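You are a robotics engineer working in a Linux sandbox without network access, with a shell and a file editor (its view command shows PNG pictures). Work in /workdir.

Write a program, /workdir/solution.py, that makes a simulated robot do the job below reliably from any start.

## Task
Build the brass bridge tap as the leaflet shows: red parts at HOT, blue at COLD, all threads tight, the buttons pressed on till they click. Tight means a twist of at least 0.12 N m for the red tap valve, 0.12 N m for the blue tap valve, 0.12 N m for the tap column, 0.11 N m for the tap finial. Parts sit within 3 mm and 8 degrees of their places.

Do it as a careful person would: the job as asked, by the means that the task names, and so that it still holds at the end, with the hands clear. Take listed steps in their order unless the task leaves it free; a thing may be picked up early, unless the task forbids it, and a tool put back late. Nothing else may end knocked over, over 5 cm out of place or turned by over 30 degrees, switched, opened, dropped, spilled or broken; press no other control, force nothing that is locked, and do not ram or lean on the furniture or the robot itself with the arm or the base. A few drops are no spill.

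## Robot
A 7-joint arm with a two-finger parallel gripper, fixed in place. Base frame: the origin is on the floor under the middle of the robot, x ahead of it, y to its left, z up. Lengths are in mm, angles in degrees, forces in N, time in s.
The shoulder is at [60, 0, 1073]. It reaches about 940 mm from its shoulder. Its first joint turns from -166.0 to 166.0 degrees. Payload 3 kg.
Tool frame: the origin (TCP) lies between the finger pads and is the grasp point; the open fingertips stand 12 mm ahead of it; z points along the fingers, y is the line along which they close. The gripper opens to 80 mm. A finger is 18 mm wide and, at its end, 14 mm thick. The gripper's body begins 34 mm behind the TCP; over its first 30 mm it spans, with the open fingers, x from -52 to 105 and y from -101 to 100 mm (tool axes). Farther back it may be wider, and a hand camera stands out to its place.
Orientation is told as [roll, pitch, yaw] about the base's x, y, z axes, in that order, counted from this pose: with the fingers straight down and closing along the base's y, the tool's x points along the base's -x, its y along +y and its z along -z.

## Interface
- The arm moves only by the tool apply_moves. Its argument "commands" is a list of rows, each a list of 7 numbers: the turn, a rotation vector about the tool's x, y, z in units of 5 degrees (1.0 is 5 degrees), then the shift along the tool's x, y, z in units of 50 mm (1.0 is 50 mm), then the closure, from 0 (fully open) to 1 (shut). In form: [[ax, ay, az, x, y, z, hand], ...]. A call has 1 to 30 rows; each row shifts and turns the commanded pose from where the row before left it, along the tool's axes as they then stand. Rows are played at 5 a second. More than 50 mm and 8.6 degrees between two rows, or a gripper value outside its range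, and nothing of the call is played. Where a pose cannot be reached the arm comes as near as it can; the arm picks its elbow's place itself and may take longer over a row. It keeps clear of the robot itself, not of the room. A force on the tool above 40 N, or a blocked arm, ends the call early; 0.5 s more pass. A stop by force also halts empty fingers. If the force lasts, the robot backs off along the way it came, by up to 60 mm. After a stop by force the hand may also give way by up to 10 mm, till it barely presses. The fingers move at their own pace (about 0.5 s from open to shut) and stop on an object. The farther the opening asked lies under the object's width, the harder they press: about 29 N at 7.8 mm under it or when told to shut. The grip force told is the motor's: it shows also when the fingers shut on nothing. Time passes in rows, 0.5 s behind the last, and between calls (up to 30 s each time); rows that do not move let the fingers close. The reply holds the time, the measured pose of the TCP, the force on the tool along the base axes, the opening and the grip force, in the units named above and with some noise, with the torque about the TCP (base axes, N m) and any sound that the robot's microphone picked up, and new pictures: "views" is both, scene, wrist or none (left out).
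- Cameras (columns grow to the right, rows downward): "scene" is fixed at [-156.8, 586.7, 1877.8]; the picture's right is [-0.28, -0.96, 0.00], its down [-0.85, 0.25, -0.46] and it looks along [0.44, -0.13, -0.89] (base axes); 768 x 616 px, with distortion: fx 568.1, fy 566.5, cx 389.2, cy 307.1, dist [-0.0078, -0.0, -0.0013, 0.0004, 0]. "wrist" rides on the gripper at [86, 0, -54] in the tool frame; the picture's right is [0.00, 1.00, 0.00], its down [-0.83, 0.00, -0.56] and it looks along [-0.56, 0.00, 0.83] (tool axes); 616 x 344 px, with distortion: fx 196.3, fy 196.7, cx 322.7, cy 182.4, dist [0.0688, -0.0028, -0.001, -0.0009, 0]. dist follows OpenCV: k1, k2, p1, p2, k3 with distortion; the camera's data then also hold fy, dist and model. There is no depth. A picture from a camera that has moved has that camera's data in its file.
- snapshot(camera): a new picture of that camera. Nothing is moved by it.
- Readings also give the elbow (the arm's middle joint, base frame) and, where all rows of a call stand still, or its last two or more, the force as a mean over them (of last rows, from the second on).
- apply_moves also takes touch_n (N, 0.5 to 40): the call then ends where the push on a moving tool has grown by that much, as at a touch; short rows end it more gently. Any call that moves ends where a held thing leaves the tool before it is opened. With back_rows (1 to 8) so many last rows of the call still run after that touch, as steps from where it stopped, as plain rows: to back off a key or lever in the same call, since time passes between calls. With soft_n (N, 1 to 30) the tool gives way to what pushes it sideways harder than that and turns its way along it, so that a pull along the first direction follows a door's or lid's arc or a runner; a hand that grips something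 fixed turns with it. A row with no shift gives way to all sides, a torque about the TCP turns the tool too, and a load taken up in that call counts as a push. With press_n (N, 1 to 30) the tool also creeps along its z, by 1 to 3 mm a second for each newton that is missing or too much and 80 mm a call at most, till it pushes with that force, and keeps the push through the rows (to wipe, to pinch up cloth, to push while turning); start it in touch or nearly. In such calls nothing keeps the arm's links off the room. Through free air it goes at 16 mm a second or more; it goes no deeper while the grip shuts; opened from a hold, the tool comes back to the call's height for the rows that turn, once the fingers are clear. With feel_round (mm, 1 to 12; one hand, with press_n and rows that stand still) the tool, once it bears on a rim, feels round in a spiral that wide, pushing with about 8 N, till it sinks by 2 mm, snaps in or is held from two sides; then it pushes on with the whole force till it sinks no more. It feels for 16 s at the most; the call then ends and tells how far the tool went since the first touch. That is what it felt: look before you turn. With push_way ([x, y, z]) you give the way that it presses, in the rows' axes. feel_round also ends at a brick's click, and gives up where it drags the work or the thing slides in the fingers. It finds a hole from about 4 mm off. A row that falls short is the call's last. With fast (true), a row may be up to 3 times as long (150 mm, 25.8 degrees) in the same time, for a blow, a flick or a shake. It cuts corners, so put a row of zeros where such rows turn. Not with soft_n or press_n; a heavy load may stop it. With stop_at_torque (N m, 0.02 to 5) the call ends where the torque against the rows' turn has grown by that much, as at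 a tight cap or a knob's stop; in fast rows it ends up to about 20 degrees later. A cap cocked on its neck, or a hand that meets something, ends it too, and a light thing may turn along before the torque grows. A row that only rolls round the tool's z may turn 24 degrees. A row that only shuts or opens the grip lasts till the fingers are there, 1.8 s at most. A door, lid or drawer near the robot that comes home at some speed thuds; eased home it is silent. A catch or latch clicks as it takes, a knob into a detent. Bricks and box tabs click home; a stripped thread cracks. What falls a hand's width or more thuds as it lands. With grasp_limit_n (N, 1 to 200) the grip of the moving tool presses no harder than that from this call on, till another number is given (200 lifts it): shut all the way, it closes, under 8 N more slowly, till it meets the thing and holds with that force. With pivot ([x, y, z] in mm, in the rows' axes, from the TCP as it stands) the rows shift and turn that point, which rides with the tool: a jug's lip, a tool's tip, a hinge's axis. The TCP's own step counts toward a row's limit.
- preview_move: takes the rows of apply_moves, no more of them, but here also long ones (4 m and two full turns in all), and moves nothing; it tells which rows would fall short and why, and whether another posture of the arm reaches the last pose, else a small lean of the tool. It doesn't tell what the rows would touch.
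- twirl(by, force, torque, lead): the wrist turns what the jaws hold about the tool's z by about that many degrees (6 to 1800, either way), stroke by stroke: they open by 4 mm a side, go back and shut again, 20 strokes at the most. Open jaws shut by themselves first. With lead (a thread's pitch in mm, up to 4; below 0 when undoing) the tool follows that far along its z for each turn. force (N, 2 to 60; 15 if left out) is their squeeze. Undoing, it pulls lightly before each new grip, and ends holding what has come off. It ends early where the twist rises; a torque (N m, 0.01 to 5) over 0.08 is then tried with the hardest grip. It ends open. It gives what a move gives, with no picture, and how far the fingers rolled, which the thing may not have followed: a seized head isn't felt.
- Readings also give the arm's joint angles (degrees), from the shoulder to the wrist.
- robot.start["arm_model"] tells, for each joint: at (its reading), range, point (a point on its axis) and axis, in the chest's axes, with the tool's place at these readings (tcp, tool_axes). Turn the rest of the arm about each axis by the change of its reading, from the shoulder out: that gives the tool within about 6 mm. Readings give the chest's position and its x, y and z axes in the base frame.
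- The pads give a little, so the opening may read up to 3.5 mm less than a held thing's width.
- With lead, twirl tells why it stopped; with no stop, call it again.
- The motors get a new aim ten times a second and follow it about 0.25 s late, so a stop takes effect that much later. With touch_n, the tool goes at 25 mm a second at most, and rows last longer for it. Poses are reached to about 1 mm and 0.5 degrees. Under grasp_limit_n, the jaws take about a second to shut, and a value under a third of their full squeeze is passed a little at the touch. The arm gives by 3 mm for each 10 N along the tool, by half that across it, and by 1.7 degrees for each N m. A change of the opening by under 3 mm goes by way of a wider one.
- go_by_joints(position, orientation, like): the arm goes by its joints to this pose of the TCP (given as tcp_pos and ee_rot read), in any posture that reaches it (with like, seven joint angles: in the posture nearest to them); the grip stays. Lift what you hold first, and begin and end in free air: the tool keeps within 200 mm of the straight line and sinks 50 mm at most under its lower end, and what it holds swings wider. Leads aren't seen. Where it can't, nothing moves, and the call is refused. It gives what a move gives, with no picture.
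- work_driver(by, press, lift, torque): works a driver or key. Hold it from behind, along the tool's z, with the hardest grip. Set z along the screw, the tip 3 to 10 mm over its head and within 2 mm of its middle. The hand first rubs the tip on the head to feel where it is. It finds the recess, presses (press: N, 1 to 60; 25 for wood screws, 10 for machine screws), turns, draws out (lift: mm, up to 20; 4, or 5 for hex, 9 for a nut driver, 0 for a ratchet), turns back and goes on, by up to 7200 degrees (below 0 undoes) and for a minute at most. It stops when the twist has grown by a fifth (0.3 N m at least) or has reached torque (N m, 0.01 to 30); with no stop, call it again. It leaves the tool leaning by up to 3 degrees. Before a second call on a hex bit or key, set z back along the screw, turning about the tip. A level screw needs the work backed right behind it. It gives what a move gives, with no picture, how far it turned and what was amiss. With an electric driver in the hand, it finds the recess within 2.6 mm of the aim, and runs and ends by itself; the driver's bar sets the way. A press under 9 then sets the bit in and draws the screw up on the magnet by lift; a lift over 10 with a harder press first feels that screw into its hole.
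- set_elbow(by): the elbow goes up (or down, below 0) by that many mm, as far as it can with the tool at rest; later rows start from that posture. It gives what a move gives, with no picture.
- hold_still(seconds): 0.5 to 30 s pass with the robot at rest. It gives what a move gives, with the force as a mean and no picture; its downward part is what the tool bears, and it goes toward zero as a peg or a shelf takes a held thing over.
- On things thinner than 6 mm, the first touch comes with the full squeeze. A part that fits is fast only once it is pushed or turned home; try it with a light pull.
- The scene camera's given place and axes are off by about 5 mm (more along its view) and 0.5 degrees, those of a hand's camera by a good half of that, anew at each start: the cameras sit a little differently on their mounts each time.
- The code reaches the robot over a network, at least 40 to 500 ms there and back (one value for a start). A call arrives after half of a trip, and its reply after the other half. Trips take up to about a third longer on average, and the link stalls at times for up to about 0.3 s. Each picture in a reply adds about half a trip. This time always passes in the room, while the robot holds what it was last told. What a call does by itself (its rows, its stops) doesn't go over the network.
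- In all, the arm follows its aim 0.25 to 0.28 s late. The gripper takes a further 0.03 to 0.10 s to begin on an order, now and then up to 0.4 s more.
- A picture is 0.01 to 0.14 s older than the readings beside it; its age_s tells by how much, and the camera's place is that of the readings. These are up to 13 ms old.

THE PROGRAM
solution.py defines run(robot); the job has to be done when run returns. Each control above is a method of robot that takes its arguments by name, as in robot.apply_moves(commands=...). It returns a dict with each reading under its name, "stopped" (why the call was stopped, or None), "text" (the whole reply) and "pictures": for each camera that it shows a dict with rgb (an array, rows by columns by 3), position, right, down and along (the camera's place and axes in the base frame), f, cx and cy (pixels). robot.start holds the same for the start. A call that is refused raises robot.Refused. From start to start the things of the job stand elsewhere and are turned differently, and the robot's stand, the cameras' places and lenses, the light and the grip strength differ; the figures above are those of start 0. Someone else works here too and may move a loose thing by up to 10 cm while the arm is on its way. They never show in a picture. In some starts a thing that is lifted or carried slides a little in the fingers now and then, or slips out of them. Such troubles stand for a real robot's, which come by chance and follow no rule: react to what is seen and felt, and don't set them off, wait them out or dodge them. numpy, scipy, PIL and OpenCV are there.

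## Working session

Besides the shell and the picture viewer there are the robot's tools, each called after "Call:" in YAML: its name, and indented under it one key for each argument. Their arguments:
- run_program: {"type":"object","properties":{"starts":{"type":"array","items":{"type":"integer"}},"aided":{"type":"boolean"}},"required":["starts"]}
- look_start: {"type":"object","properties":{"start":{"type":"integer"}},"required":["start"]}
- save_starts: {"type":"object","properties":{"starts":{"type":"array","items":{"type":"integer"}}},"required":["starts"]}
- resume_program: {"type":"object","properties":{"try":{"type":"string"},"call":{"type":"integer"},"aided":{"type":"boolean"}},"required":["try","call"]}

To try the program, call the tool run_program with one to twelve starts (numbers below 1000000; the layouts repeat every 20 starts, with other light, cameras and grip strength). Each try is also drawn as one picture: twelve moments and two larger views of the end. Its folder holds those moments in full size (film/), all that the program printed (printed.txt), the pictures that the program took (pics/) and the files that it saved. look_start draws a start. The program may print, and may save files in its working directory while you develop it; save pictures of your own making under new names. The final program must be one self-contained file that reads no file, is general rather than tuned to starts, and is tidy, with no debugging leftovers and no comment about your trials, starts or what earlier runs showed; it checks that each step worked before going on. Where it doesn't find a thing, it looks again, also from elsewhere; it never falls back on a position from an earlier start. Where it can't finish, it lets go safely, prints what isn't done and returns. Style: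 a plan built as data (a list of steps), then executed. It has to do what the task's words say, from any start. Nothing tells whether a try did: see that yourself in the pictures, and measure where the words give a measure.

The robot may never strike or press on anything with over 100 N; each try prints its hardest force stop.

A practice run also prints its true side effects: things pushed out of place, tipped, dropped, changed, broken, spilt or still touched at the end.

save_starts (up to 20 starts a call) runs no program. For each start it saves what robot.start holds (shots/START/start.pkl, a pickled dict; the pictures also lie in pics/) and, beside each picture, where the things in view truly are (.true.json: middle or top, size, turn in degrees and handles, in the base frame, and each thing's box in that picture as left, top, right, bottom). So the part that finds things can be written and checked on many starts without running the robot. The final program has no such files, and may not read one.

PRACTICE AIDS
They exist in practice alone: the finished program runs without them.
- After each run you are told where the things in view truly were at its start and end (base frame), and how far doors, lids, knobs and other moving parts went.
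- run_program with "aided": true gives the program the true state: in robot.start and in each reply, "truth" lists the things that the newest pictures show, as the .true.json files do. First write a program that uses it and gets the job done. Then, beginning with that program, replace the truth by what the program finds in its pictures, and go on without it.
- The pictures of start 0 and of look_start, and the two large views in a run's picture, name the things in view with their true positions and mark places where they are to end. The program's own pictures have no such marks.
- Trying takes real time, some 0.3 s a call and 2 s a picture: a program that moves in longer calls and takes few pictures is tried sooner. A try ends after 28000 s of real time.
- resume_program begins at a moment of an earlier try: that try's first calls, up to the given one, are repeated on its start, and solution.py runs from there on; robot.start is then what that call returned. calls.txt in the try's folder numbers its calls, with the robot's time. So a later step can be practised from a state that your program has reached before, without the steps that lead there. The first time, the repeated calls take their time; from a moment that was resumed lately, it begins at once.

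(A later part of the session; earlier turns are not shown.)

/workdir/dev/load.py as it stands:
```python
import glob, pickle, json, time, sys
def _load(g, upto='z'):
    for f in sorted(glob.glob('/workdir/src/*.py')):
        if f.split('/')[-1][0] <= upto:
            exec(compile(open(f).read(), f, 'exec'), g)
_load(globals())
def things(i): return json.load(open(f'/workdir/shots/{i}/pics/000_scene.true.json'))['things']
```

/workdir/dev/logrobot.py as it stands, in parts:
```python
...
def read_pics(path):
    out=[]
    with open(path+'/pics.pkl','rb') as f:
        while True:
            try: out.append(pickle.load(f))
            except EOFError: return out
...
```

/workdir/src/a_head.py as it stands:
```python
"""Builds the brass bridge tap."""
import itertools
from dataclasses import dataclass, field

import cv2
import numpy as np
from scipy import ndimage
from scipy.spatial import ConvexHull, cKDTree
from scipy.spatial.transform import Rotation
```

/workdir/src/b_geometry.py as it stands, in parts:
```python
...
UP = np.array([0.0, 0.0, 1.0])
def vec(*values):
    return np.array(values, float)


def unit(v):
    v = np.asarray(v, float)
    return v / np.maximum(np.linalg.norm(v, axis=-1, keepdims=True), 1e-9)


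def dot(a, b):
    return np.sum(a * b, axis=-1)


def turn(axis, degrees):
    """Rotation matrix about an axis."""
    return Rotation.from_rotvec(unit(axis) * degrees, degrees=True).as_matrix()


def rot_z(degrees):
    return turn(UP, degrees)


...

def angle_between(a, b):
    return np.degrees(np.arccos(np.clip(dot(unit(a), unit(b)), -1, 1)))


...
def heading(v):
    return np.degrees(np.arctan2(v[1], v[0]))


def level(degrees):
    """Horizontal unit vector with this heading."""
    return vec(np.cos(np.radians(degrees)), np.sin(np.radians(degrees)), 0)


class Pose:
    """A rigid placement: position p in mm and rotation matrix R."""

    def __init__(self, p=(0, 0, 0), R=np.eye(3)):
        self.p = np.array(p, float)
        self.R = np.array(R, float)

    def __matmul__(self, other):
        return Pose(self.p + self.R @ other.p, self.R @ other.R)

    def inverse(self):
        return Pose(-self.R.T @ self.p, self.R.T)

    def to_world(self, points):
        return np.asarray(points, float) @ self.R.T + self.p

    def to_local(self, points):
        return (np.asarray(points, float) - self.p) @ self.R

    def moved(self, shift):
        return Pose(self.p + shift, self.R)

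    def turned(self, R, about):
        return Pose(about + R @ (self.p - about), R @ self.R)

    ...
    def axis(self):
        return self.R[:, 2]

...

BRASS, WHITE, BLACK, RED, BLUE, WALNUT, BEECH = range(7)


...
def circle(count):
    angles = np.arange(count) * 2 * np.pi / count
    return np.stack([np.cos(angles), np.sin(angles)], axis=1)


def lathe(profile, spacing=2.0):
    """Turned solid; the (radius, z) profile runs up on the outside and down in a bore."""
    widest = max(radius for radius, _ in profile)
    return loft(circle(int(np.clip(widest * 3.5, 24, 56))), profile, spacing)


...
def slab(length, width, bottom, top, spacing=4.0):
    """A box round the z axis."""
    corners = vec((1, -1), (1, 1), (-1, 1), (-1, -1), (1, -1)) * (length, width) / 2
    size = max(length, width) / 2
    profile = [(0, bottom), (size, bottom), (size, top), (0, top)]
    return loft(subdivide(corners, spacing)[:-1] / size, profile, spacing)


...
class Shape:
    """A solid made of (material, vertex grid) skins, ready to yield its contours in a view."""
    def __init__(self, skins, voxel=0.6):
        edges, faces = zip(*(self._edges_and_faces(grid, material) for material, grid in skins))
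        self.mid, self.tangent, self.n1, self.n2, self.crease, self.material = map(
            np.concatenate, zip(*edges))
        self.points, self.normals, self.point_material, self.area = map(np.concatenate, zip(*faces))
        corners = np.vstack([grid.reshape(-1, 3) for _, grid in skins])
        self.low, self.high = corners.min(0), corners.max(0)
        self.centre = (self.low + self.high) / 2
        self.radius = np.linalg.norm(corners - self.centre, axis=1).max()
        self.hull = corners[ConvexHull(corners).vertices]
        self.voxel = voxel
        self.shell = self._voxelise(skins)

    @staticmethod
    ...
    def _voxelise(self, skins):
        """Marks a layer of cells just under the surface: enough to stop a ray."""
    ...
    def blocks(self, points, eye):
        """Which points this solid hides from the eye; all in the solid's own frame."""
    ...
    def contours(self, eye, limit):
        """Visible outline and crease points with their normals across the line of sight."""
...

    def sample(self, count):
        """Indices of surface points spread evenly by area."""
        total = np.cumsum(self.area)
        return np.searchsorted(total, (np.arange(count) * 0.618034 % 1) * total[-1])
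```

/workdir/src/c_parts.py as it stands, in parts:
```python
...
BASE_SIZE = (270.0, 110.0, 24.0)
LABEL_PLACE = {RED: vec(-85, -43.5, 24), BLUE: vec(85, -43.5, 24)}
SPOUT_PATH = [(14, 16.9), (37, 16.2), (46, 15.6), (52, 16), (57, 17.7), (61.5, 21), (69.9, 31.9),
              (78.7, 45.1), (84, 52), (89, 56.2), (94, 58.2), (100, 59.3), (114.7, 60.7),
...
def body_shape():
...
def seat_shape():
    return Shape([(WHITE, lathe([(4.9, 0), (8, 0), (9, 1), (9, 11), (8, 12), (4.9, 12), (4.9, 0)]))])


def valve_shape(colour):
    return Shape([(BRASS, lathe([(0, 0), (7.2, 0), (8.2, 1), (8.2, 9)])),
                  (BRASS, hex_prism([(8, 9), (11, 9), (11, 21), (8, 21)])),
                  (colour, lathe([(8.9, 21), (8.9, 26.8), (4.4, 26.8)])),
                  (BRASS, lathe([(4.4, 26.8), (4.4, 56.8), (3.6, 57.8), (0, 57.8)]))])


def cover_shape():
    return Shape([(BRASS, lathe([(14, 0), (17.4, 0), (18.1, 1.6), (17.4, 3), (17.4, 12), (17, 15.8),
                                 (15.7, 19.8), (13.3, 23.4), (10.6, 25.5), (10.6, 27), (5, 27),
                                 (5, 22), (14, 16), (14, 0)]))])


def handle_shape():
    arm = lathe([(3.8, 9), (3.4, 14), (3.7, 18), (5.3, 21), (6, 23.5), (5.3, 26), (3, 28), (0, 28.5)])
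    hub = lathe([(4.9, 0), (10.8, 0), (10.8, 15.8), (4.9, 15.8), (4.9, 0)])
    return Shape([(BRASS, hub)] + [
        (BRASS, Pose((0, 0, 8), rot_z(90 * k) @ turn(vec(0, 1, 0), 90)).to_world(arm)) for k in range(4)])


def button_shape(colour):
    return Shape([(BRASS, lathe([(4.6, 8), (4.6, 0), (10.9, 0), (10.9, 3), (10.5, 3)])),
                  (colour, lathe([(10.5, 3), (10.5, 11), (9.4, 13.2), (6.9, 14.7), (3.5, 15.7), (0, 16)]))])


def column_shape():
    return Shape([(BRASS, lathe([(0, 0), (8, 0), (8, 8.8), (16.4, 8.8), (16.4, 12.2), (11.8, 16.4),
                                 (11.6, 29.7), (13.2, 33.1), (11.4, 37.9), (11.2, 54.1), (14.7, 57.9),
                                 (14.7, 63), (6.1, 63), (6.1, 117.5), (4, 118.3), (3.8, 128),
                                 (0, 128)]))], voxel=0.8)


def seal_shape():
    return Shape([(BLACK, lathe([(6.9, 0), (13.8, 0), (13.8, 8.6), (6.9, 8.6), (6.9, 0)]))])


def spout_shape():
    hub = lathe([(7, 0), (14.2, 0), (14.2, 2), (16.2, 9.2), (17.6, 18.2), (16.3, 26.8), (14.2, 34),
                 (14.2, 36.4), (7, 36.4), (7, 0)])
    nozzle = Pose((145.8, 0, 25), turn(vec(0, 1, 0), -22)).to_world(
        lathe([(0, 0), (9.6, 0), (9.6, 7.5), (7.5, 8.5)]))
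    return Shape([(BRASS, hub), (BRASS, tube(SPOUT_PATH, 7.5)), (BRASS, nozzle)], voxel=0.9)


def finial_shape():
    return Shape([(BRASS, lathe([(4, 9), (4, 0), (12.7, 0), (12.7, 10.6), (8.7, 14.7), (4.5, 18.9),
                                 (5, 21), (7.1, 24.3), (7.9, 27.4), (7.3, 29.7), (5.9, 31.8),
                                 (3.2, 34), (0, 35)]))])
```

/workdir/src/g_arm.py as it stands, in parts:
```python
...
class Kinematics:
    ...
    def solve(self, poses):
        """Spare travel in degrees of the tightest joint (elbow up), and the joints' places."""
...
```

View /workdir/tmp/a.png

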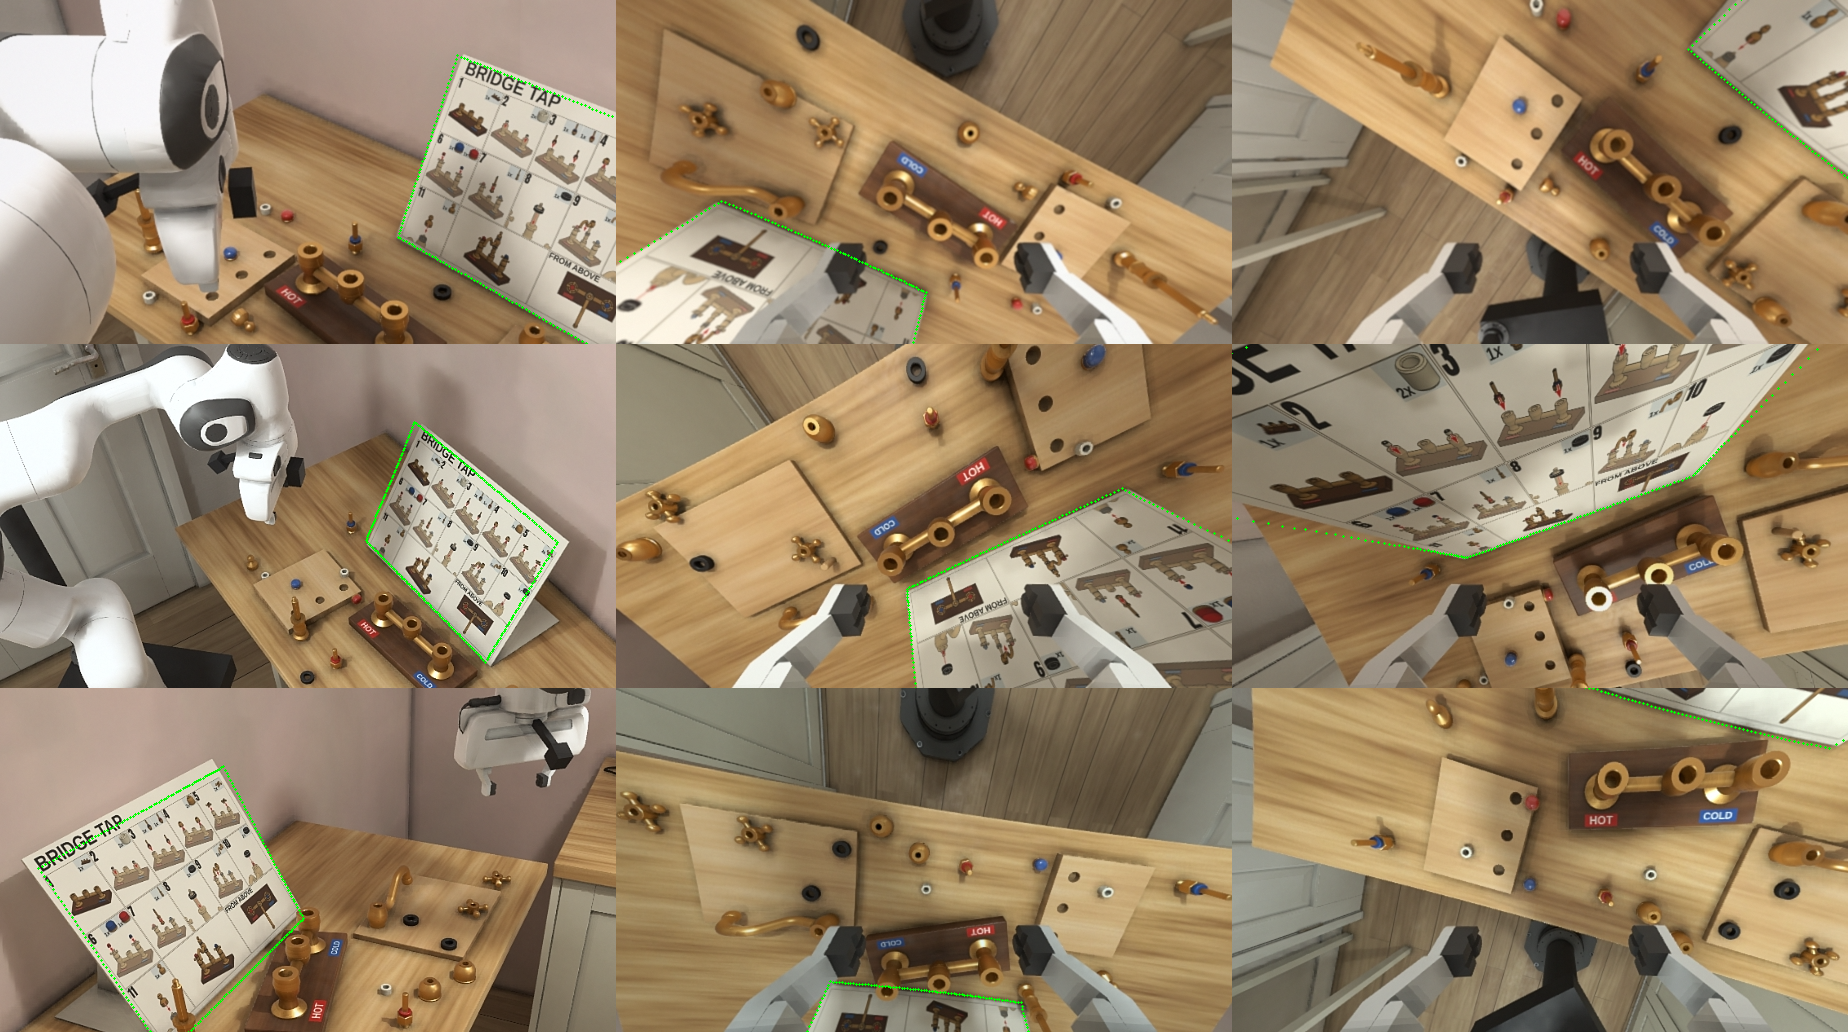

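```bash
cd /workdir; python - <<'EOF'
s=open('src/b_geometry.py').read()
s=s.replace('''def angle_between(a, b):''','''def turns(rotation_vectors):
    return Rotation.from_rotvec(rotation_vectors, degrees=True).as_matrix()


def angle_between(a, b):''')
s=s.replace('''    return Rotation.from_rotvec(unit(axis) * degrees, degrees=True).as_matrix()
''','''    return turns(unit(axis) * degrees)
''')
s=s.replace('''class Pose:
''','''def spread_directions(count):
    """Unit vectors spread evenly over the sphere."""
    z = np.linspace(1, -1, count)
    angles = np.arange(count) * np.pi * (3 - np.sqrt(5))
    ring = np.sqrt(1 - z * z)
    return np.stack([ring * np.cos(angles), ring * np.sin(angles), z], axis=1)


def ramp(values, middle, width):
    """Runs from -1 to 1 as the values pass the middle."""
    return np.clip((values - middle) / width, -1, 1)


class Pose:
''')
s=s.replace('''BRASS, WHITE, BLACK, RED, BLUE, WALNUT, BEECH = range(7)
''','''BRASS, WHITE, BLACK, RED, BLUE, WALNUT, WOOD = range(7)
SIGHT_LINES = spread_directions(150)
''')
s=s.replace('''        self.voxel = voxel
        self.shell = self._voxelise(skins)
''','''        self.pieces = [grid[row:row + 5, ::max(1, grid.shape[1] // 60)].reshape(-1, 3)
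                       for _, grid in skins for row in range(0, len(grid) - 1, 4)]
        self.voxel = voxel
        self.shell = self._voxelise(skins)
''')
i=s.index('    def sample(self, count):')
s=s[:i]+'''    @cached_property
    def patches(self):
        """Surface samples, their materials and the area that each shows along every sight line."""
        count = int(np.clip(self.radius * 7, 130, 420))
        total = np.cumsum(self.area)
        index = np.searchsorted(total, (np.arange(count) + np.arange(count) * 0.618034 % 1) / count * total[-1])
        points, normals = self.points[index], self.normals[index]
        shown = np.maximum(SIGHT_LINES @ normals.T, 0) * total[-1] / count
        for areas, line in zip(shown, SIGHT_LINES):
            areas[self.blocks(points + normals * self.voxel, line * 1e4)] = 0
        return points.astype(np.float32), self.point_material[index], shown.astype(np.float32)
'''
open('src/b_geometry.py','w').write(s)
s=open('src/a_head.py').read()
s=s.replace('from dataclasses import dataclass, field\n','from dataclasses import dataclass, field\nfrom functools import cached_property\n')
open('src/a_head.py','w').write(s)
s=open('src/c_parts.py').read()
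s+='''

def board_shape(length, width, height, peg=None):
    skins = [(WOOD, slab(length, width, 0, height))]
    if peg is not None:
        skins.append((WOOD, lathe([(6, height), (6, 40), (0, 40)]) + (*peg, 0)))
    return Shape(skins, voxel=2.0)


def leaflet_shape():
    """The leaning sheet, rising behind its lower edge on the x axis."""
    sheet = slab(LEAFLET_WIDTH, 307, -2, 0) + (0, 153.5, 0)
    return Shape([(WHITE, sheet @ turn(vec(1, 0, 0), 60).T)], voxel=3.0)


@dataclass
class Grip:
    """A place for the pads: its middle, its width, and the axis that they close across."""
    point: np.ndarray
    width: float
    axis: np.ndarray = field(default_factory=UP.copy)
    flats: tuple = ()
    clear_width: float = 0.0


def on_axis(height, width, **details):
    return Grip(height * UP, width, **details)


@dataclass(eq=False)
class Kind:
    """What is known of a sort of thing.

    colour gives it away in pictures, near its height anchor. It looks the same after a turn by
    period (0: by any turn), and also upside down if it flips. Let go, it rights itself from a
    tilt of up to steady. For fitting it is held by its first grip with the TCP at held_at.
    """
    name: str
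    shape: Shape
    count: int = 1
    colour: int = BRASS
    anchor: float = 0.0
    period: float = 0.0
    flips: bool = False
    steady: float = 0.0
    held_at: np.ndarray = None
    grips: list = ()
    rest: np.ndarray = field(default_factory=lambda: np.eye(3))


def valve_kind(name, colour):
    return Kind(name, valve_shape(colour), 1, colour, 24, period=60, steady=6, held_at=27.5 * UP,
                grips=[on_axis(18, 22, flats=range(0, 360, 60), clear_width=26), on_axis(15, 24),
                       on_axis(41, 8.8, clear_width=16)])


def button_kind(name, colour):
    return Kind(name, button_shape(colour), 1, colour, 10, steady=30, held_at=15 * UP, grips=[on_axis(6.5, 21)])


def tube_grip(x, z, slope):
    return Grip(vec(x, 0, z), 15, vec(np.cos(np.radians(slope)), 0, np.sin(np.radians(slope))))


SEAT = Kind("seat", seat_shape(), 2, WHITE, 6, flips=True, steady=30, held_at=17 * UP, grips=[on_axis(7, 18)])
RED_VALVE, BLUE_VALVE = valve_kind("red valve", RED), valve_kind("blue valve", BLUE)
COVER = Kind("cover", cover_shape(), 2, BRASS, 13, steady=35, held_at=19.5 * UP, grips=[on_axis(9.5, 35)])
HANDLE = Kind("handle", handle_shape(), 2, BRASS, 8, period=90, flips=True, steady=45, held_at=15 * UP,
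              grips=[on_axis(8, 27, flats=range(45, 360, 90), clear_width=45)])
RED_BUTTON, BLUE_BUTTON = button_kind("red button", RED), button_kind("blue button", BLUE)
COLUMN = Kind("column", column_shape(), 1, BRASS, 30, steady=3, held_at=99 * UP,
              grips=[on_axis(98, 12.2), on_axis(77, 12.2), on_axis(45, 23)])
SEAL = Kind("seal", seal_shape(), 2, BLACK, 4.3, flips=True, steady=45, held_at=14.5 * UP,
            grips=[on_axis(4.8, 27.6)])
SPOUT = Kind("spout", spout_shape(), 1, BRASS, 18, period=360, steady=4, held_at=vec(70, 0, 37.5),
             grips=[tube_grip(70, 32, 55), tube_grip(36, 16.2, 0)], rest=turn(vec(0, 1, 0), 10))
FINIAL = Kind("finial", finial_shape(), 1, BRASS, 10, steady=28, held_at=15 * UP, grips=[on_axis(6, 25.4)])
PARTS = [SEAT, RED_VALVE, BLUE_VALVE, COVER, HANDLE, RED_BUTTON, BLUE_BUTTON, COLUMN, SEAL, SPOUT, FINIAL]

BODY = Kind("body", body_shape(), period=360)
LEAFLET = Kind("leaflet", leaflet_shape(), period=360)
BOARD = Kind("parts board", board_shape(*BOARD_SIZE, peg=(-80, 70)), period=360)
BLOCK = Kind("parts block", board_shape(*BLOCK_SIZE), period=360)


@dataclass(eq=False)
class Thing:
    kind: Kind
    pose: Pose

    @property
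    def shape(self):
        return self.kind.shape

    @property
    def centre(self):
        return self.pose.to_world(self.shape.centre)
'''
s=s.replace('''LABEL_PLACE = {RED: vec(-85, -43.5, 24), BLUE: vec(85, -43.5, 24)}
''','''LABEL_PLACE = vec(85, -43.5, 24)
BOARD_SIZE = (250.0, 200.0, 12.0)
BLOCK_SIZE = (150.0, 180.0, 18.0)
LEAFLET_WIDTH = 420.0
''')
open('src/c_parts.py','w').write(s)
EOF
cat > src/d_vision.py <<'EOF'
# ---------------------------------------------------------------- pictures

def finger_pieces(opening):
    """Convex point sets that enclose the two fingers, in the tool's frame."""
    gap = opening / 2
    tip = [(x, gap + y, z) for x in (-10, 10) for y in (-0.5, 15) for z in (-9, 13)]
    link = [(x, gap + y, z) for x in (-12, 12)
            for y, z in ((2, -8), (17, -8), (2, -22), (29, -30), (2, -48), (29, -48))]
    return [np.array(piece) * (1, side, 1) for piece in (tip, link) for side in (-1, 1)]


@dataclass
class Camera:
    """The correction of a camera's given place, and the table wood's colour as it sees it."""
    mount: Pose = field(default_factory=Pose)
    wood: np.ndarray = None


class View:
    """A picture with its camera, and per pixel the evidence for and against each material."""

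    def __init__(self, picture, camera, tool=None, opening=None):
        self.rgb = np.ascontiguousarray(picture["rgb"])
        self.size = vec(self.rgb.shape[1], self.rgb.shape[0])
        self.matrix = np.array([[picture["f"], 0, picture["cx"]],
                                [0, picture.get("fy", picture["f"]), picture["cy"]], [0, 0, 1]])
        self.distortion = np.array(picture.get("dist", np.zeros(5)), float)
        axes = np.column_stack([picture["right"], picture["down"], picture["along"]])
        self.given = Pose(picture["position"], Rotation.from_matrix(axes).as_matrix())
        self.camera, self.tool, self.opening = camera, tool, opening

    @property
    def pose(self):
        return self.given @ self.camera.mount

    @property
    def eye(self):
        return self.given.to_world(self.camera.mount.p)

    def project(self, points):
        """Pixels in the picture as taken; points behind the camera land outside it."""
        local = self.pose.to_local(points)
        x, y = np.moveaxis(np.clip(local[..., :2] / np.maximum(local[..., 2:], 1e-3), -2.2, 2.2), -1, 0)
        k1, k2, p1, p2, k3 = self.distortion
        r2 = x * x + y * y
        gain = 1 + r2 * (k1 + r2 * (k2 + r2 * k3))
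        bent = np.stack([x * gain + 2 * p1 * x * y + p2 * (r2 + 2 * x * x),
                         y * gain + 2 * p2 * x * y + p1 * (r2 + 2 * y * y)], axis=-1)
        return np.where(local[..., 2:] > 1, bent * np.diag(self.matrix)[:2] + self.matrix[:2, 2], -1e3)

    def project_flat(self, points):
        """Pixels in the undistorted maps."""
        lens = (self.pose.R @ self.matrix.T).astype(np.float32)
        rays = (points - self.eye.astype(np.float32)) @ lens
        return rays[..., :2] / np.maximum(rays[..., 2:], np.float32(1))

    def cells(self, points):
        """Flat indices into the maps; all that is out of view lands on their empty border."""
        pixels = self.project_flat(points) + np.float32(0.5)
        height, width = self.rgb.shape[:2]
        return (np.clip(pixels[..., 1], 0, height - 1).astype(np.int32) * width
                + np.clip(pixels[..., 0], 0, width - 1).astype(np.int32))

    def undistort(self, image):
        return cv2.undistort(image, self.matrix, self.distortion)

    def colours(self):
        """Per pixel the logarithms of brightness, of red to green and of green to blue."""
        logs = np.log(cv2.GaussianBlur(self.undistort(self.rgb.astype(np.float32)), (0, 0), 0.6) + 4)
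        return np.dstack([logs.mean(2), logs[..., 0] - logs[..., 1], logs[..., 1] - logs[..., 2]])

    def silhouette(self, pieces, pose, margin=0.0):
        """Mask of convex pieces at a pose, widened by a margin in mm."""
        mask = np.zeros(self.rgb.shape[:2], np.uint8)
        seen_from = self.pose.inverse() @ pose
        for piece in pieces:
            local = seen_from.to_world(piece)
            local = local[local[:, 2] > 8]
            if len(local):
                pixels = np.clip(local @ self.matrix[:2].T / local[:, 2:], -4000, 4000)
                outline = cv2.convexHull(np.round(pixels).astype(np.int32))
                cv2.fillConvexPoly(mask, outline, 1)
                rim = round(margin * self.matrix[0, 0] / local[:, 2].mean())
                if rim:
                    cv2.polylines(mask, [outline], True, 1, 2 * rim)
        return mask > 0

    @cached_property
    def open(self):
        """Where the maps show the room rather than the fingers or nothing."""
        shown = self.undistort(np.full(self.rgb.shape[:2], 255, np.uint8)) == 255
        shown[[0, -1]] = shown[:, [0, -1]] = False
        if self.tool is not None:
            shown &= ~self.silhouette(finger_pieces(self.opening), self.tool)
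        return shown

    @cached_property
    def evidence(self):
        """One map a material, from -100 to 100, judged against the wood round each pixel."""
        colours = self.colours()
        offset = colours - (wood_colour([self]) if self.camera.wood is None else self.camera.wood)
        offset = offset.astype(np.float32)
        coarse = offset[::4, ::4]
        woody = self.open[::4, ::4] * (np.abs(coarse) < (0.75, 0.07, 0.1)).all(2).astype(np.float32)
        local = (cv2.GaussianBlur(coarse * woody[..., None], (0, 0), 9)
                 / (cv2.GaussianBlur(woody, (0, 0), 9)[..., None] + 0.03))
        light, red, yellow = cv2.split(offset - cv2.resize(local, offset.shape[1::-1]))
        redness = ramp(red - 0.5 * np.maximum(yellow, 0), 0.27, 0.08)
        blueness = ramp(-yellow, 0.43, 0.08)
        grey = np.minimum.reduce([ramp(-yellow, 0.11, 0.06), ramp(-red, 0.04, 0.05), -blueness])
        golden = ramp(yellow + 0.1 * np.clip(light, -0.8, 0.4), 0.075, 0.055)
        gleam = np.minimum(ramp(light, 0.2, 0.1), 0.2)
        maps = np.empty((7, *light.shape), np.float32)
        maps[BRASS] = np.minimum(np.maximum(golden, np.minimum(gleam, ramp(yellow, -0.2, 0.05))), -redness)
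        maps[WHITE] = np.minimum(grey, ramp(light, -0.5, 0.2))
        maps[BLACK] = np.minimum(grey, ramp(-light, 0.55, 0.2))
        maps[RED], maps[BLUE] = redness, blueness
        maps[WALNUT] = np.minimum.reduce([ramp(-light, 0.38, 0.15), ramp(red - 0.4 * yellow, 0.085, 0.04),
                                          -golden])
        maps[WOOD] = np.minimum.reduce([ramp(light, -0.7, 0.2), -grey, -golden, -maps[WALNUT], -redness,
                                        -blueness])
        return (maps * 100 * self.open).astype(np.int8)

    def explain(self, thing, margin=2.0):
        """Wipes a known thing from the evidence, so that it counts neither for nor against others."""
        covered = self.silhouette(thing.shape.pieces, thing.pose, margin)
        self.evidence[:, covered] = 0
        self.open[covered] = False

    def forget(self):
        """Undoes every explain."""
        self.__dict__.pop("evidence", None)
        self.__dict__.pop("open", None)

    def shows(self, points):
        return self.open.ravel()[self.cells(points)]


def wood_colour(views):
    """The commonest colour among the bright, yellowish pixels."""
    pixels = np.vstack([view.colours()[::3, ::3][view.open[::3, ::3]] for view in views])
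    pixels = pixels[pixels[:, 2] > np.percentile(pixels[:, 2], 55)]
    return np.median(pixels[pixels[:, 0] > np.percentile(pixels[:, 0], 35)], axis=0)


class Grid:
    """A square of level cells round a point; rows run along y and columns along x."""

    def __init__(self, middle, reach, cell):
        self.cell = cell
        self.count = int(2 * reach / cell) + 1
        self.origin = np.asarray(middle[:2], float) - reach

    def place(self, row, column):
        return self.origin + np.stack([column, row], axis=-1) * self.cell

    def index(self, points):
        cells = np.clip((points[..., :2] - self.origin) / self.cell + 0.5, 0, self.count - 1).astype(np.int32)
        return cells[..., 1], cells[..., 0]

    def mosaic(self, views, z, maps, fewest=1.0):
        """The views' mean of some maps over the level z, and how many views show each cell."""
        total, seen = 0, 0
        for view in views:
            frame = np.column_stack([vec(self.cell, 0, 0), vec(0, self.cell, 0), vec(*self.origin, z) - view.eye])
            homography = view.matrix @ view.pose.R.T @ frame
            layers = [cv2.warpPerspective(layer.astype(np.float32), homography, (self.count, self.count),
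                                          flags=cv2.INTER_LINEAR | cv2.WARP_INVERSE_MAP)
                      for layer in (view.open, *maps(view))]
            steps = np.arange(self.count, dtype=np.float32)
            ahead = homography[2, 0] * steps + homography[2, 1] * steps[:, None] + homography[2, 2] > 1
            shown = ahead & (layers[0] > 0.99)
            total, seen = total + np.array(layers[1:]) * shown, seen + shown.astype(np.float32)
        return total / np.maximum(seen, fewest), seen
EOF
cat > src/e_fit.py <<'EOF'
# ---------------------------------------------------------------- fitting shapes to pictures

SLIDE = np.eye(6)[:, :2]
SLIDE_AND_SPIN = np.eye(6)[:, [0, 1, 5]]
UPRIGHT = np.eye(6)[:, [0, 1, 2, 5]]
FREE = np.eye(6)


@dataclass
class Edges:
    """Contour points of a thing in a view, and how many pixels off the picture's edges lie."""
    points: np.ndarray
    normals: np.ndarray
    scale: np.ndarray
    offset: np.ndarray
    strength: np.ndarray


def measure_edges(thing, view, reach, others=()):
    shape, pose = thing.shape, thing.pose
    points, normals, _, _ = shape.contours(pose.to_local(view.eye), int(np.clip(shape.radius * 9, 200, 700)))
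    points, normals = pose.to_world(points), normals @ pose.R.T
    pixels = view.project(points)
    keep = view.shows(points) & np.all((pixels > reach + 3) & (pixels < view.size - reach - 4), axis=1)
    for other in others:
        if other is not thing:
            keep[keep] = ~other.shape.blocks(other.pose.to_local(points[keep] + normals[keep] * 0.5),
                                             other.pose.to_local(view.eye))
    if not keep.any():
        return None
    points, normals, pixels = points[keep], normals[keep], pixels[keep]
    outward = view.project(points + normals) - pixels
    across = unit(outward)[:, None]
    steps = np.arange(-reach - 1, reach + 1.01, 0.5)
    line = pixels[:, None] + steps[:, None] * across
    profile = sum(np.sqrt(cv2.remap(view.rgb, (line + side * across[..., ::-1] * (1, -1)).astype(np.float32),
                                    None, cv2.INTER_LINEAR), dtype=np.float32) for side in (-1, 0, 1)) / 3
    slope = profile[:, 2:] - profile[:, :-2]
    grey = slope.mean(-1, keepdims=True)
    contrast = np.sqrt(grey[..., 0] ** 2 + 6 * ((slope - grey) ** 2).sum(-1))
    steps = steps[1:-1]
    best = np.clip((contrast * np.exp(-0.5 * (steps / reach) ** 2)).argmax(1), 1, len(steps) - 2)
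    before, peak, after = (contrast[np.arange(len(best)), best + k] for k in (-1, 0, 1))
    offset = steps[best] + 0.5 * np.clip(0.5 * (before - after) / np.minimum(before - 2 * peak + after, -1e-6), -1, 1)
    strength = np.clip(peak / 0.8, 0, 1) ** 2 * (peak >= before) * (peak >= after)
    return Edges(points, normals, np.linalg.norm(outward, axis=1), offset, strength)


def fit_edges(things, views, freedoms, reaches=(3, 2, 2, 1.5, 1.5), others=(), camera=None):
    """Moves the things as one, in the ways given, till their contours lie on the pictures' edges.

    With a camera, its mount is corrected along with them. Tells the share of contours that match.
    """
    count = freedoms.shape[1]
    match = 0.0
    for reach in reaches:
        centre = things[0].centre
        rows, offsets, strengths = [], [], []
        for thing, view in itertools.product(things, views):
            edges = measure_edges(thing, view, reach, [*things, *others])
            if edges is None:
                continue
            levers = np.radians(np.cross(edges.points - centre, edges.normals))
            row = np.hstack([edges.normals, levers]) @ freedoms
            if camera is not None:
                levers = np.radians(np.cross(edges.points - view.eye, edges.normals))
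                row = np.hstack([row, -edges.normals @ view.pose.R, -levers @ view.pose.R])
            rows.append(row * edges.scale[:, None])
            offsets.append(edges.offset)
            strengths.append(edges.strength)
        if not rows:
            return 0.0
        rows, offsets, strengths = np.vstack(rows), np.concatenate(offsets), np.concatenate(strengths)
        match = np.mean(strengths * np.exp(-offsets ** 2))
        weighted = rows.T * strengths / (1 + (3 * offsets / reach) ** 2)
        step = np.linalg.solve(weighted @ rows + 0.05 * np.eye(rows.shape[1]), weighted @ offsets)
        motion = freedoms @ step[:count]
        for thing in things:
            thing.pose = thing.pose.turned(turns(motion[3:]), centre).moved(motion[:3])
        if camera is not None:
            camera.mount = camera.mount @ Pose(step[-6:-3], turns(step[-3:]))
    return match


class Witnesses:
    """The views that show a place best, for scoring what may stand there."""

    def __init__(self, views, place, most=5):
        ring = place + vec((0, 0, 0), (9, 0, 0), (-9, 0, 0), (0, 9, 0), (0, -9, 0))
        weights = np.array([view.shows(ring).mean() / np.linalg.norm(view.eye - place) for view in views])
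        order = [i for i in np.argsort(-weights)[:most] if weights[i] > 0]
        self.views = [views[i] for i in order]
        self.weights = weights[order] / max(weights[order].sum(), 1e-9)
        self.place = place

    def areas(self, shape, positions, rotations):
        """For each pose, the area in mm2 that agrees less that which does not, and all in view."""
        points, materials, shown = shape.patches
        rotations = np.asarray(rotations, np.float32)
        placed = points @ rotations.transpose(0, 2, 1) + np.asarray(positions, np.float32)[:, None]
        net, whole = np.zeros(len(placed)), np.zeros(len(placed))
        for view, weight in zip(self.views, self.weights):
            area = shown[np.argmax((view.eye - self.place) @ rotations @ SIGHT_LINES.T, axis=1)]
            cells = view.cells(placed)
            net += weight / 100 * dot(area, view.evidence.ravel()[cells + materials * view.open.size])
            whole += weight * dot(area, view.open.ravel()[cells])
        return net, whole

    def agreement(self, thing):
        """From -1 to 1, how well the visible part of a thing has the colours that it should."""
        net, whole = self.areas(thing.shape, [thing.pose.p], [thing.pose.R])
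        return net[0] / max(whole[0], 40.0)

    def climb(self, shape, pose, floor, spread=1.0, rounds=7, freedoms=FREE):
        """Improves a pose by trying ever closer ones round it; gives its score and the pose."""
        noise = np.random.default_rng(0).standard_normal((rounds, 24, freedoms.shape[1])) @ freedoms.T
        sizes = vec(3.5, 3.5, 3.5, *[min(14, 260 / shape.radius)] * 3) * spread
        centre, R = pose.to_world(shape.centre), pose.R
        for number, draws in enumerate(noise):
            steps = np.vstack([np.zeros(6), draws, -draws]) * sizes * 0.78 ** number
            rotations = turns(steps[:, 3:]) @ R
            positions = centre + steps[:, :3] - rotations @ shape.centre
            sunk = floor - positions[:, 2] - (rotations[:, 2] @ shape.patches[0].T).min(1)
            scores = self.areas(shape, positions, rotations)[0] - 15 * np.maximum(sunk - 1, 0)
            step = steps[np.argsort(-scores)[:6]].mean(0)
            centre, R = centre + step[:3], turns(step[3:]) @ R
        pose = Pose(centre - R @ shape.centre, R)
        return self.areas(shape, [pose.p], [R])[0][0], pose


def attitudes(kind):
    """Rotations that cover the ways in which a part can stand, lean or lie."""
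    if kind is SPOUT:
        tips = [turn(vec(0, 1, 0), 7)] + [turn(vec(1, 0, 0), roll) for roll in (-100, -75, 75, 100)]
        return np.array([rot_z(yaw) @ tip for tip in tips for yaw in range(0, 360, 8)])
    if kind.shape.radius > 30 and not kind.flips:
        tilts, step = (0, 88, 102), 10
    else:
        tilts, step = ((0, 30, 55, 90) if kind.flips else (0, 35, 70, 100, 130, 180)), 30
    spins = range(0, 90, 18) if kind is HANDLE else (0,)
    return np.array([turn(level(way), tilt) @ rot_z(spin) for tilt in tilts for spin in spins
                     for way in (range(0, 360, step) if tilt % 180 else (0,))])


def guesses(kind, witnesses, floor, count):
    """The best few clearly different poses of a part at the witnesses' place, with their scores."""
    rotations = attitudes(kind)
    positions = witnesses.place - rotations[:, :, 2] * kind.anchor
    clearance = positions[:, 2] + (rotations[:, 2] @ kind.shape.patches[0].T).min(1) - floor
    options = [positions + UP * (support - clearance)[:, None] for support in (0, 12, 22)]
    positions, rotations = np.vstack(options), np.tile(rotations, (3, 1, 1))
    scores = witnesses.areas(kind.shape, positions, rotations)[0]
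    chosen = []
    for i in np.argsort(-scores):
        pose = Pose(positions[i], rotations[i])
        differ = (pose.angle_to if kind is SPOUT else lambda other: angle_between(pose.axis, other.axis))
        if all(differ(other) > 50 for _, other in chosen):
            chosen.append((scores[i], pose))
            if len(chosen) == count:
                break
    return chosen


def match_pattern(grid, layers, patterns, reach, yaws):
    """Best level placement of a pattern: one function of its own x and y for each layer."""
    steps = np.arange(-round(reach / grid.cell), round(reach / grid.cell) + 1) * grid.cell
    east, north = np.meshgrid(steps, steps)
    best = (-np.inf, None, None)
    for yaw in yaws:
        c, s = level(yaw)[:2]
        kernels = [pattern(c * east + s * north, c * north - s * east).astype(np.float32) for pattern in patterns]
        scores = sum(cv2.filter2D(layer, -1, kernel, borderType=cv2.BORDER_CONSTANT)
                     for layer, kernel in zip(layers, kernels)) / sum(np.abs(k).sum() for k in kernels)
        cell = np.unravel_index(scores.argmax(), scores.shape)
        if scores[cell] > best[0]:
            best = (scores[cell], grid.place(*cell), yaw)
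    return best


def outside(x, y, length, width):
    """How far points lie outside a rectangle; negative inside."""
    return np.maximum(np.abs(x) - length / 2, np.abs(y) - width / 2)


def spot_body(views, grid, floor):
    """A dark plate ringed by pale wood; the score and the pose, save for a half turn."""
    layers, _ = grid.mosaic(views, floor + BASE_SIZE[2], lambda view: view.evidence[[WALNUT]] / 100)
    plate = lambda x, y: (outside(x, y, *BASE_SIZE[:2]) < 0) - 1.0 * (np.abs(outside(x, y, *BASE_SIZE[:2]) - 22) < 14)
    walnut = np.where(layers[0] == 0, 0.15, (layers[0] + 1) / 2).astype(np.float32)
    score, place, yaw = match_pattern(grid, [walnut], [plate], 190, range(0, 180, 5))
    return score, Pose((*place, floor), rot_z(yaw))


def face_labels(pose, views):
    """The body's pose or its half turn, whichever has the red and the blue label in their places."""
    patch = np.array(list(itertools.product(range(-24, 25, 4), range(-8, 9, 4), [0])))

    def labels(candidate):
        return sum(np.maximum(view.evidence[colour].ravel()[view.cells(candidate.to_world(patch + place))], 0).sum()
                   for colour, place in ((RED, LABEL_PLACE * (-1, 1, 1)), (BLUE, LABEL_PLACE)) for view in views)
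    return max(pose, pose @ Pose(R=rot_z(180)), key=labels)


def spot_leaflet(views, grid, floor, robot_place):
    """Its lower edge is a strip of paper with wood in front of it and beside it."""
    layers, _ = grid.mosaic(views, floor + 3, lambda view: view.evidence[[WHITE, WOOD]] / 100)
    paper = lambda x, y: 1.5 * (outside(x, y - 15, LEAFLET_WIDTH, 30) < 0)
    wood = lambda x, y: (1.0 * (outside(x, y + 12, LEAFLET_WIDTH, 24) < 0)
                         + 4.0 * (outside(np.abs(x) - LEAFLET_WIDTH / 2 - 22, y, 40, 16) < 0) - paper(x, y))
    away = round(heading(vec(*grid.place(grid.count / 2, grid.count / 2), 0) - robot_place)) - 90
    score, place, yaw = match_pattern(grid, layers, [paper, wood], 260, range(away - 60, away + 61, 3))
    return score, Pose((*place, floor), rot_z(yaw))


def spot_board(views, grid, floor, size):
    """A board's top is lighter than the shadow along its foot."""
    def rims(view):
        light = view.colours()[..., 0]
        return [np.clip(light - cv2.GaussianBlur(light, (0, 0), 4), -0.1, 0.05) * 10]
    layers, _ = grid.mosaic(views, floor + size[2] - 2, rims)
    band = lambda x, y: (1.0 * (np.abs(outside(x, y, *size[:2]) + 5) < 3)
                         - (np.abs(outside(x, y, *size[:2]) - 2) < 3))
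    score, place, yaw = match_pattern(grid, layers, [band], np.hypot(*size[:2]) / 2 + 8, np.arange(0, 180, 2.5))
    return score, Pose((*place, floor), rot_z(yaw))


def spot_colours(views, grid, floor, colours):
    """Places over the table at which the views agree on a colour, strongest first."""
    heights = (6, 14, 24, 34, 46)
    volume = np.array([grid.mosaic(views, floor + height, lambda view: view.evidence[colours] / 100, 2.0)[0]
                       for height in heights])
    volume = ndimage.gaussian_filter(volume, (0, 0, 3.5 / grid.cell, 3.5 / grid.cell))
    seeds = []
    for colour, layers in zip(colours, volume.swapaxes(0, 1)):
        best = layers.max(0)
        least = 0.2 if colour == BRASS else -0.1
        peaks = (best == ndimage.maximum_filter(best, int(22 / grid.cell))) & (best > least)
        peaks &= best - ndimage.minimum_filter(best, int(30 / grid.cell)) > 0.5
        for row, column in np.argwhere(peaks):
            z = floor + heights[layers[:, row, column].argmax()]
            seeds.append((best[row, column], colour, vec(*grid.place(row, column), z)))
    return [seed[1:] for seed in sorted(seeds, key=lambda seed: -seed[0])]
EOF
cat > dev/data.py <<'EOF'
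import sys; sys.path.insert(0,'/workdir/dev')
from load import *
from logrobot import read_pics
np.set_printoptions(suppress=True,linewidth=200)
NAMES={'bridge tap body':BODY,'valve seat':SEAT,'valve cover':COVER,'cross handle':HANDLE,'spout seal':SEAL,'swan spout':SPOUT,'red tap valve':RED_VALVE,'blue tap valve':BLUE_VALVE,
 'red tap button':RED_BUTTON,'blue tap button':BLUE_BUTTON,'tap column':COLUMN,'tap finial':FINIAL,'parts block':BLOCK,'parts board':BOARD,'leaflet':LEAFLET}
def tool_of(rd): return Pose(rd['tcp_pos'],Rotation.from_euler('xyz',rd['ee_rot'],degrees=True).as_matrix()@DOWNWARD)
def view_of(p,cam): return View(p['pictures']['wrist'],cam,tool_of(p['reading']),p['reading']['gripper_width'])
def survey_views(n,cam): return [view_of(p,cam) for p in read_pics(f'/workdir/runs/011_start{n}')[:13]]
def grid(ims,n):
    ims=list(ims); ims+=[np.zeros_like(ims[0])]*(-len(ims)%n)
    return np.vstack([np.hstack(ims[k:k+n]) for k in range(0,len(ims),n)])
def paint(view):
    col=np.array([(0,200,255),(255,255,255),(90,90,90),(0,0,255),(255,80,0),(120,0,120),(0,90,0)],'f4')
    return np.clip(np.tensordot(np.maximum(view.evidence,0)/100,col,(0,0)),0,255).astype('u1')
def outline(view,things,im=None,col=(0,255,0)):
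    im=view.rgb[:,:,::-1].copy() if im is None else im
    z=im.shape[1]/view.rgb.shape[1]
    for t in things:
        X=t.shape.contours(t.pose.to_local(view.eye),600)[0]
        for q in view.project(t.pose.to_world(X)):
            if abs(q).max()<2000: cv2.circle(im,tuple(((q+0.5)*z-0.5).round().astype(int)),0,col,-1)
    return im
def crop(view,things,centre,w=90,size=250,draw=True):
    d=unit(centre-view.eye); ex=unit(np.cross(d,UP+1e-3)); ey=np.cross(d,ex); D=np.linalg.norm(centre-view.eye)
    a,b=np.meshgrid(*[(np.arange(size)-size/2)*w/size]*2)
    im=cv2.remap(view.rgb,view.project(centre+a[...,None]*ex+b[...,None]*ey).astype('f4'),None,cv2.INTER_CUBIC)[:,:,::-1].copy()
    for t in things if draw else []:
        X=t.pose.to_world(t.shape.contours(t.pose.to_local(view.eye),500)[0])-view.eye
        for q in np.stack([X@ex,X@ey],1)/(X@d)[:,None]*D*size/w+size/2: cv2.circle(im,tuple(q.round().astype(int)),0,(0,255,0),-1)
    return im
EOF
cat > tmp/e1.py <<'EOF'
import time; t0=time.time()
import sys; sys.path.insert(0,'/workdir/dev')
from data import *
print('load',time.time()-t0); t0=time.time()
for k in PARTS: k.shape.patches
print('patches',time.time()-t0)
cal=pickle.load(open('tmp/cal.pkl','rb')); ims=[]
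for n,i in ((27,1),(31,8),(25,2),(21,11)):
    cam=Camera(Pose(*cal[n]['mount'])); vs=survey_views(n,cam); cam.wood=wood_colour(vs); print(cam.wood)
    t0=time.time(); vs[i].evidence; print(time.time()-t0)
    ims+=[vs[i].undistort(vs[i].rgb)[:,:,::-1]*np.where(vs[i].open,1,0.5)[...,None],paint(vs[i])]
cv2.imwrite('tmp/a.png',grid(ims,2).astype('u1'))
import resource; print(resource.getrusage(0).ru_maxrss/1e3)
EOF
python tmp/e1.py
```

```text
load 1.7489521503448486
patches 2.0490193367004395
[4.77577    0.26784086 0.42054605]
0.0776987075805664
[4.868288   0.21400118 0.31610298]
0.04378509521484375
[4.872164   0.22378969 0.41017914]
0.04116535186767578
[5.100414   0.15272474 0.29012465]
0.04128074645996094
238.808
```

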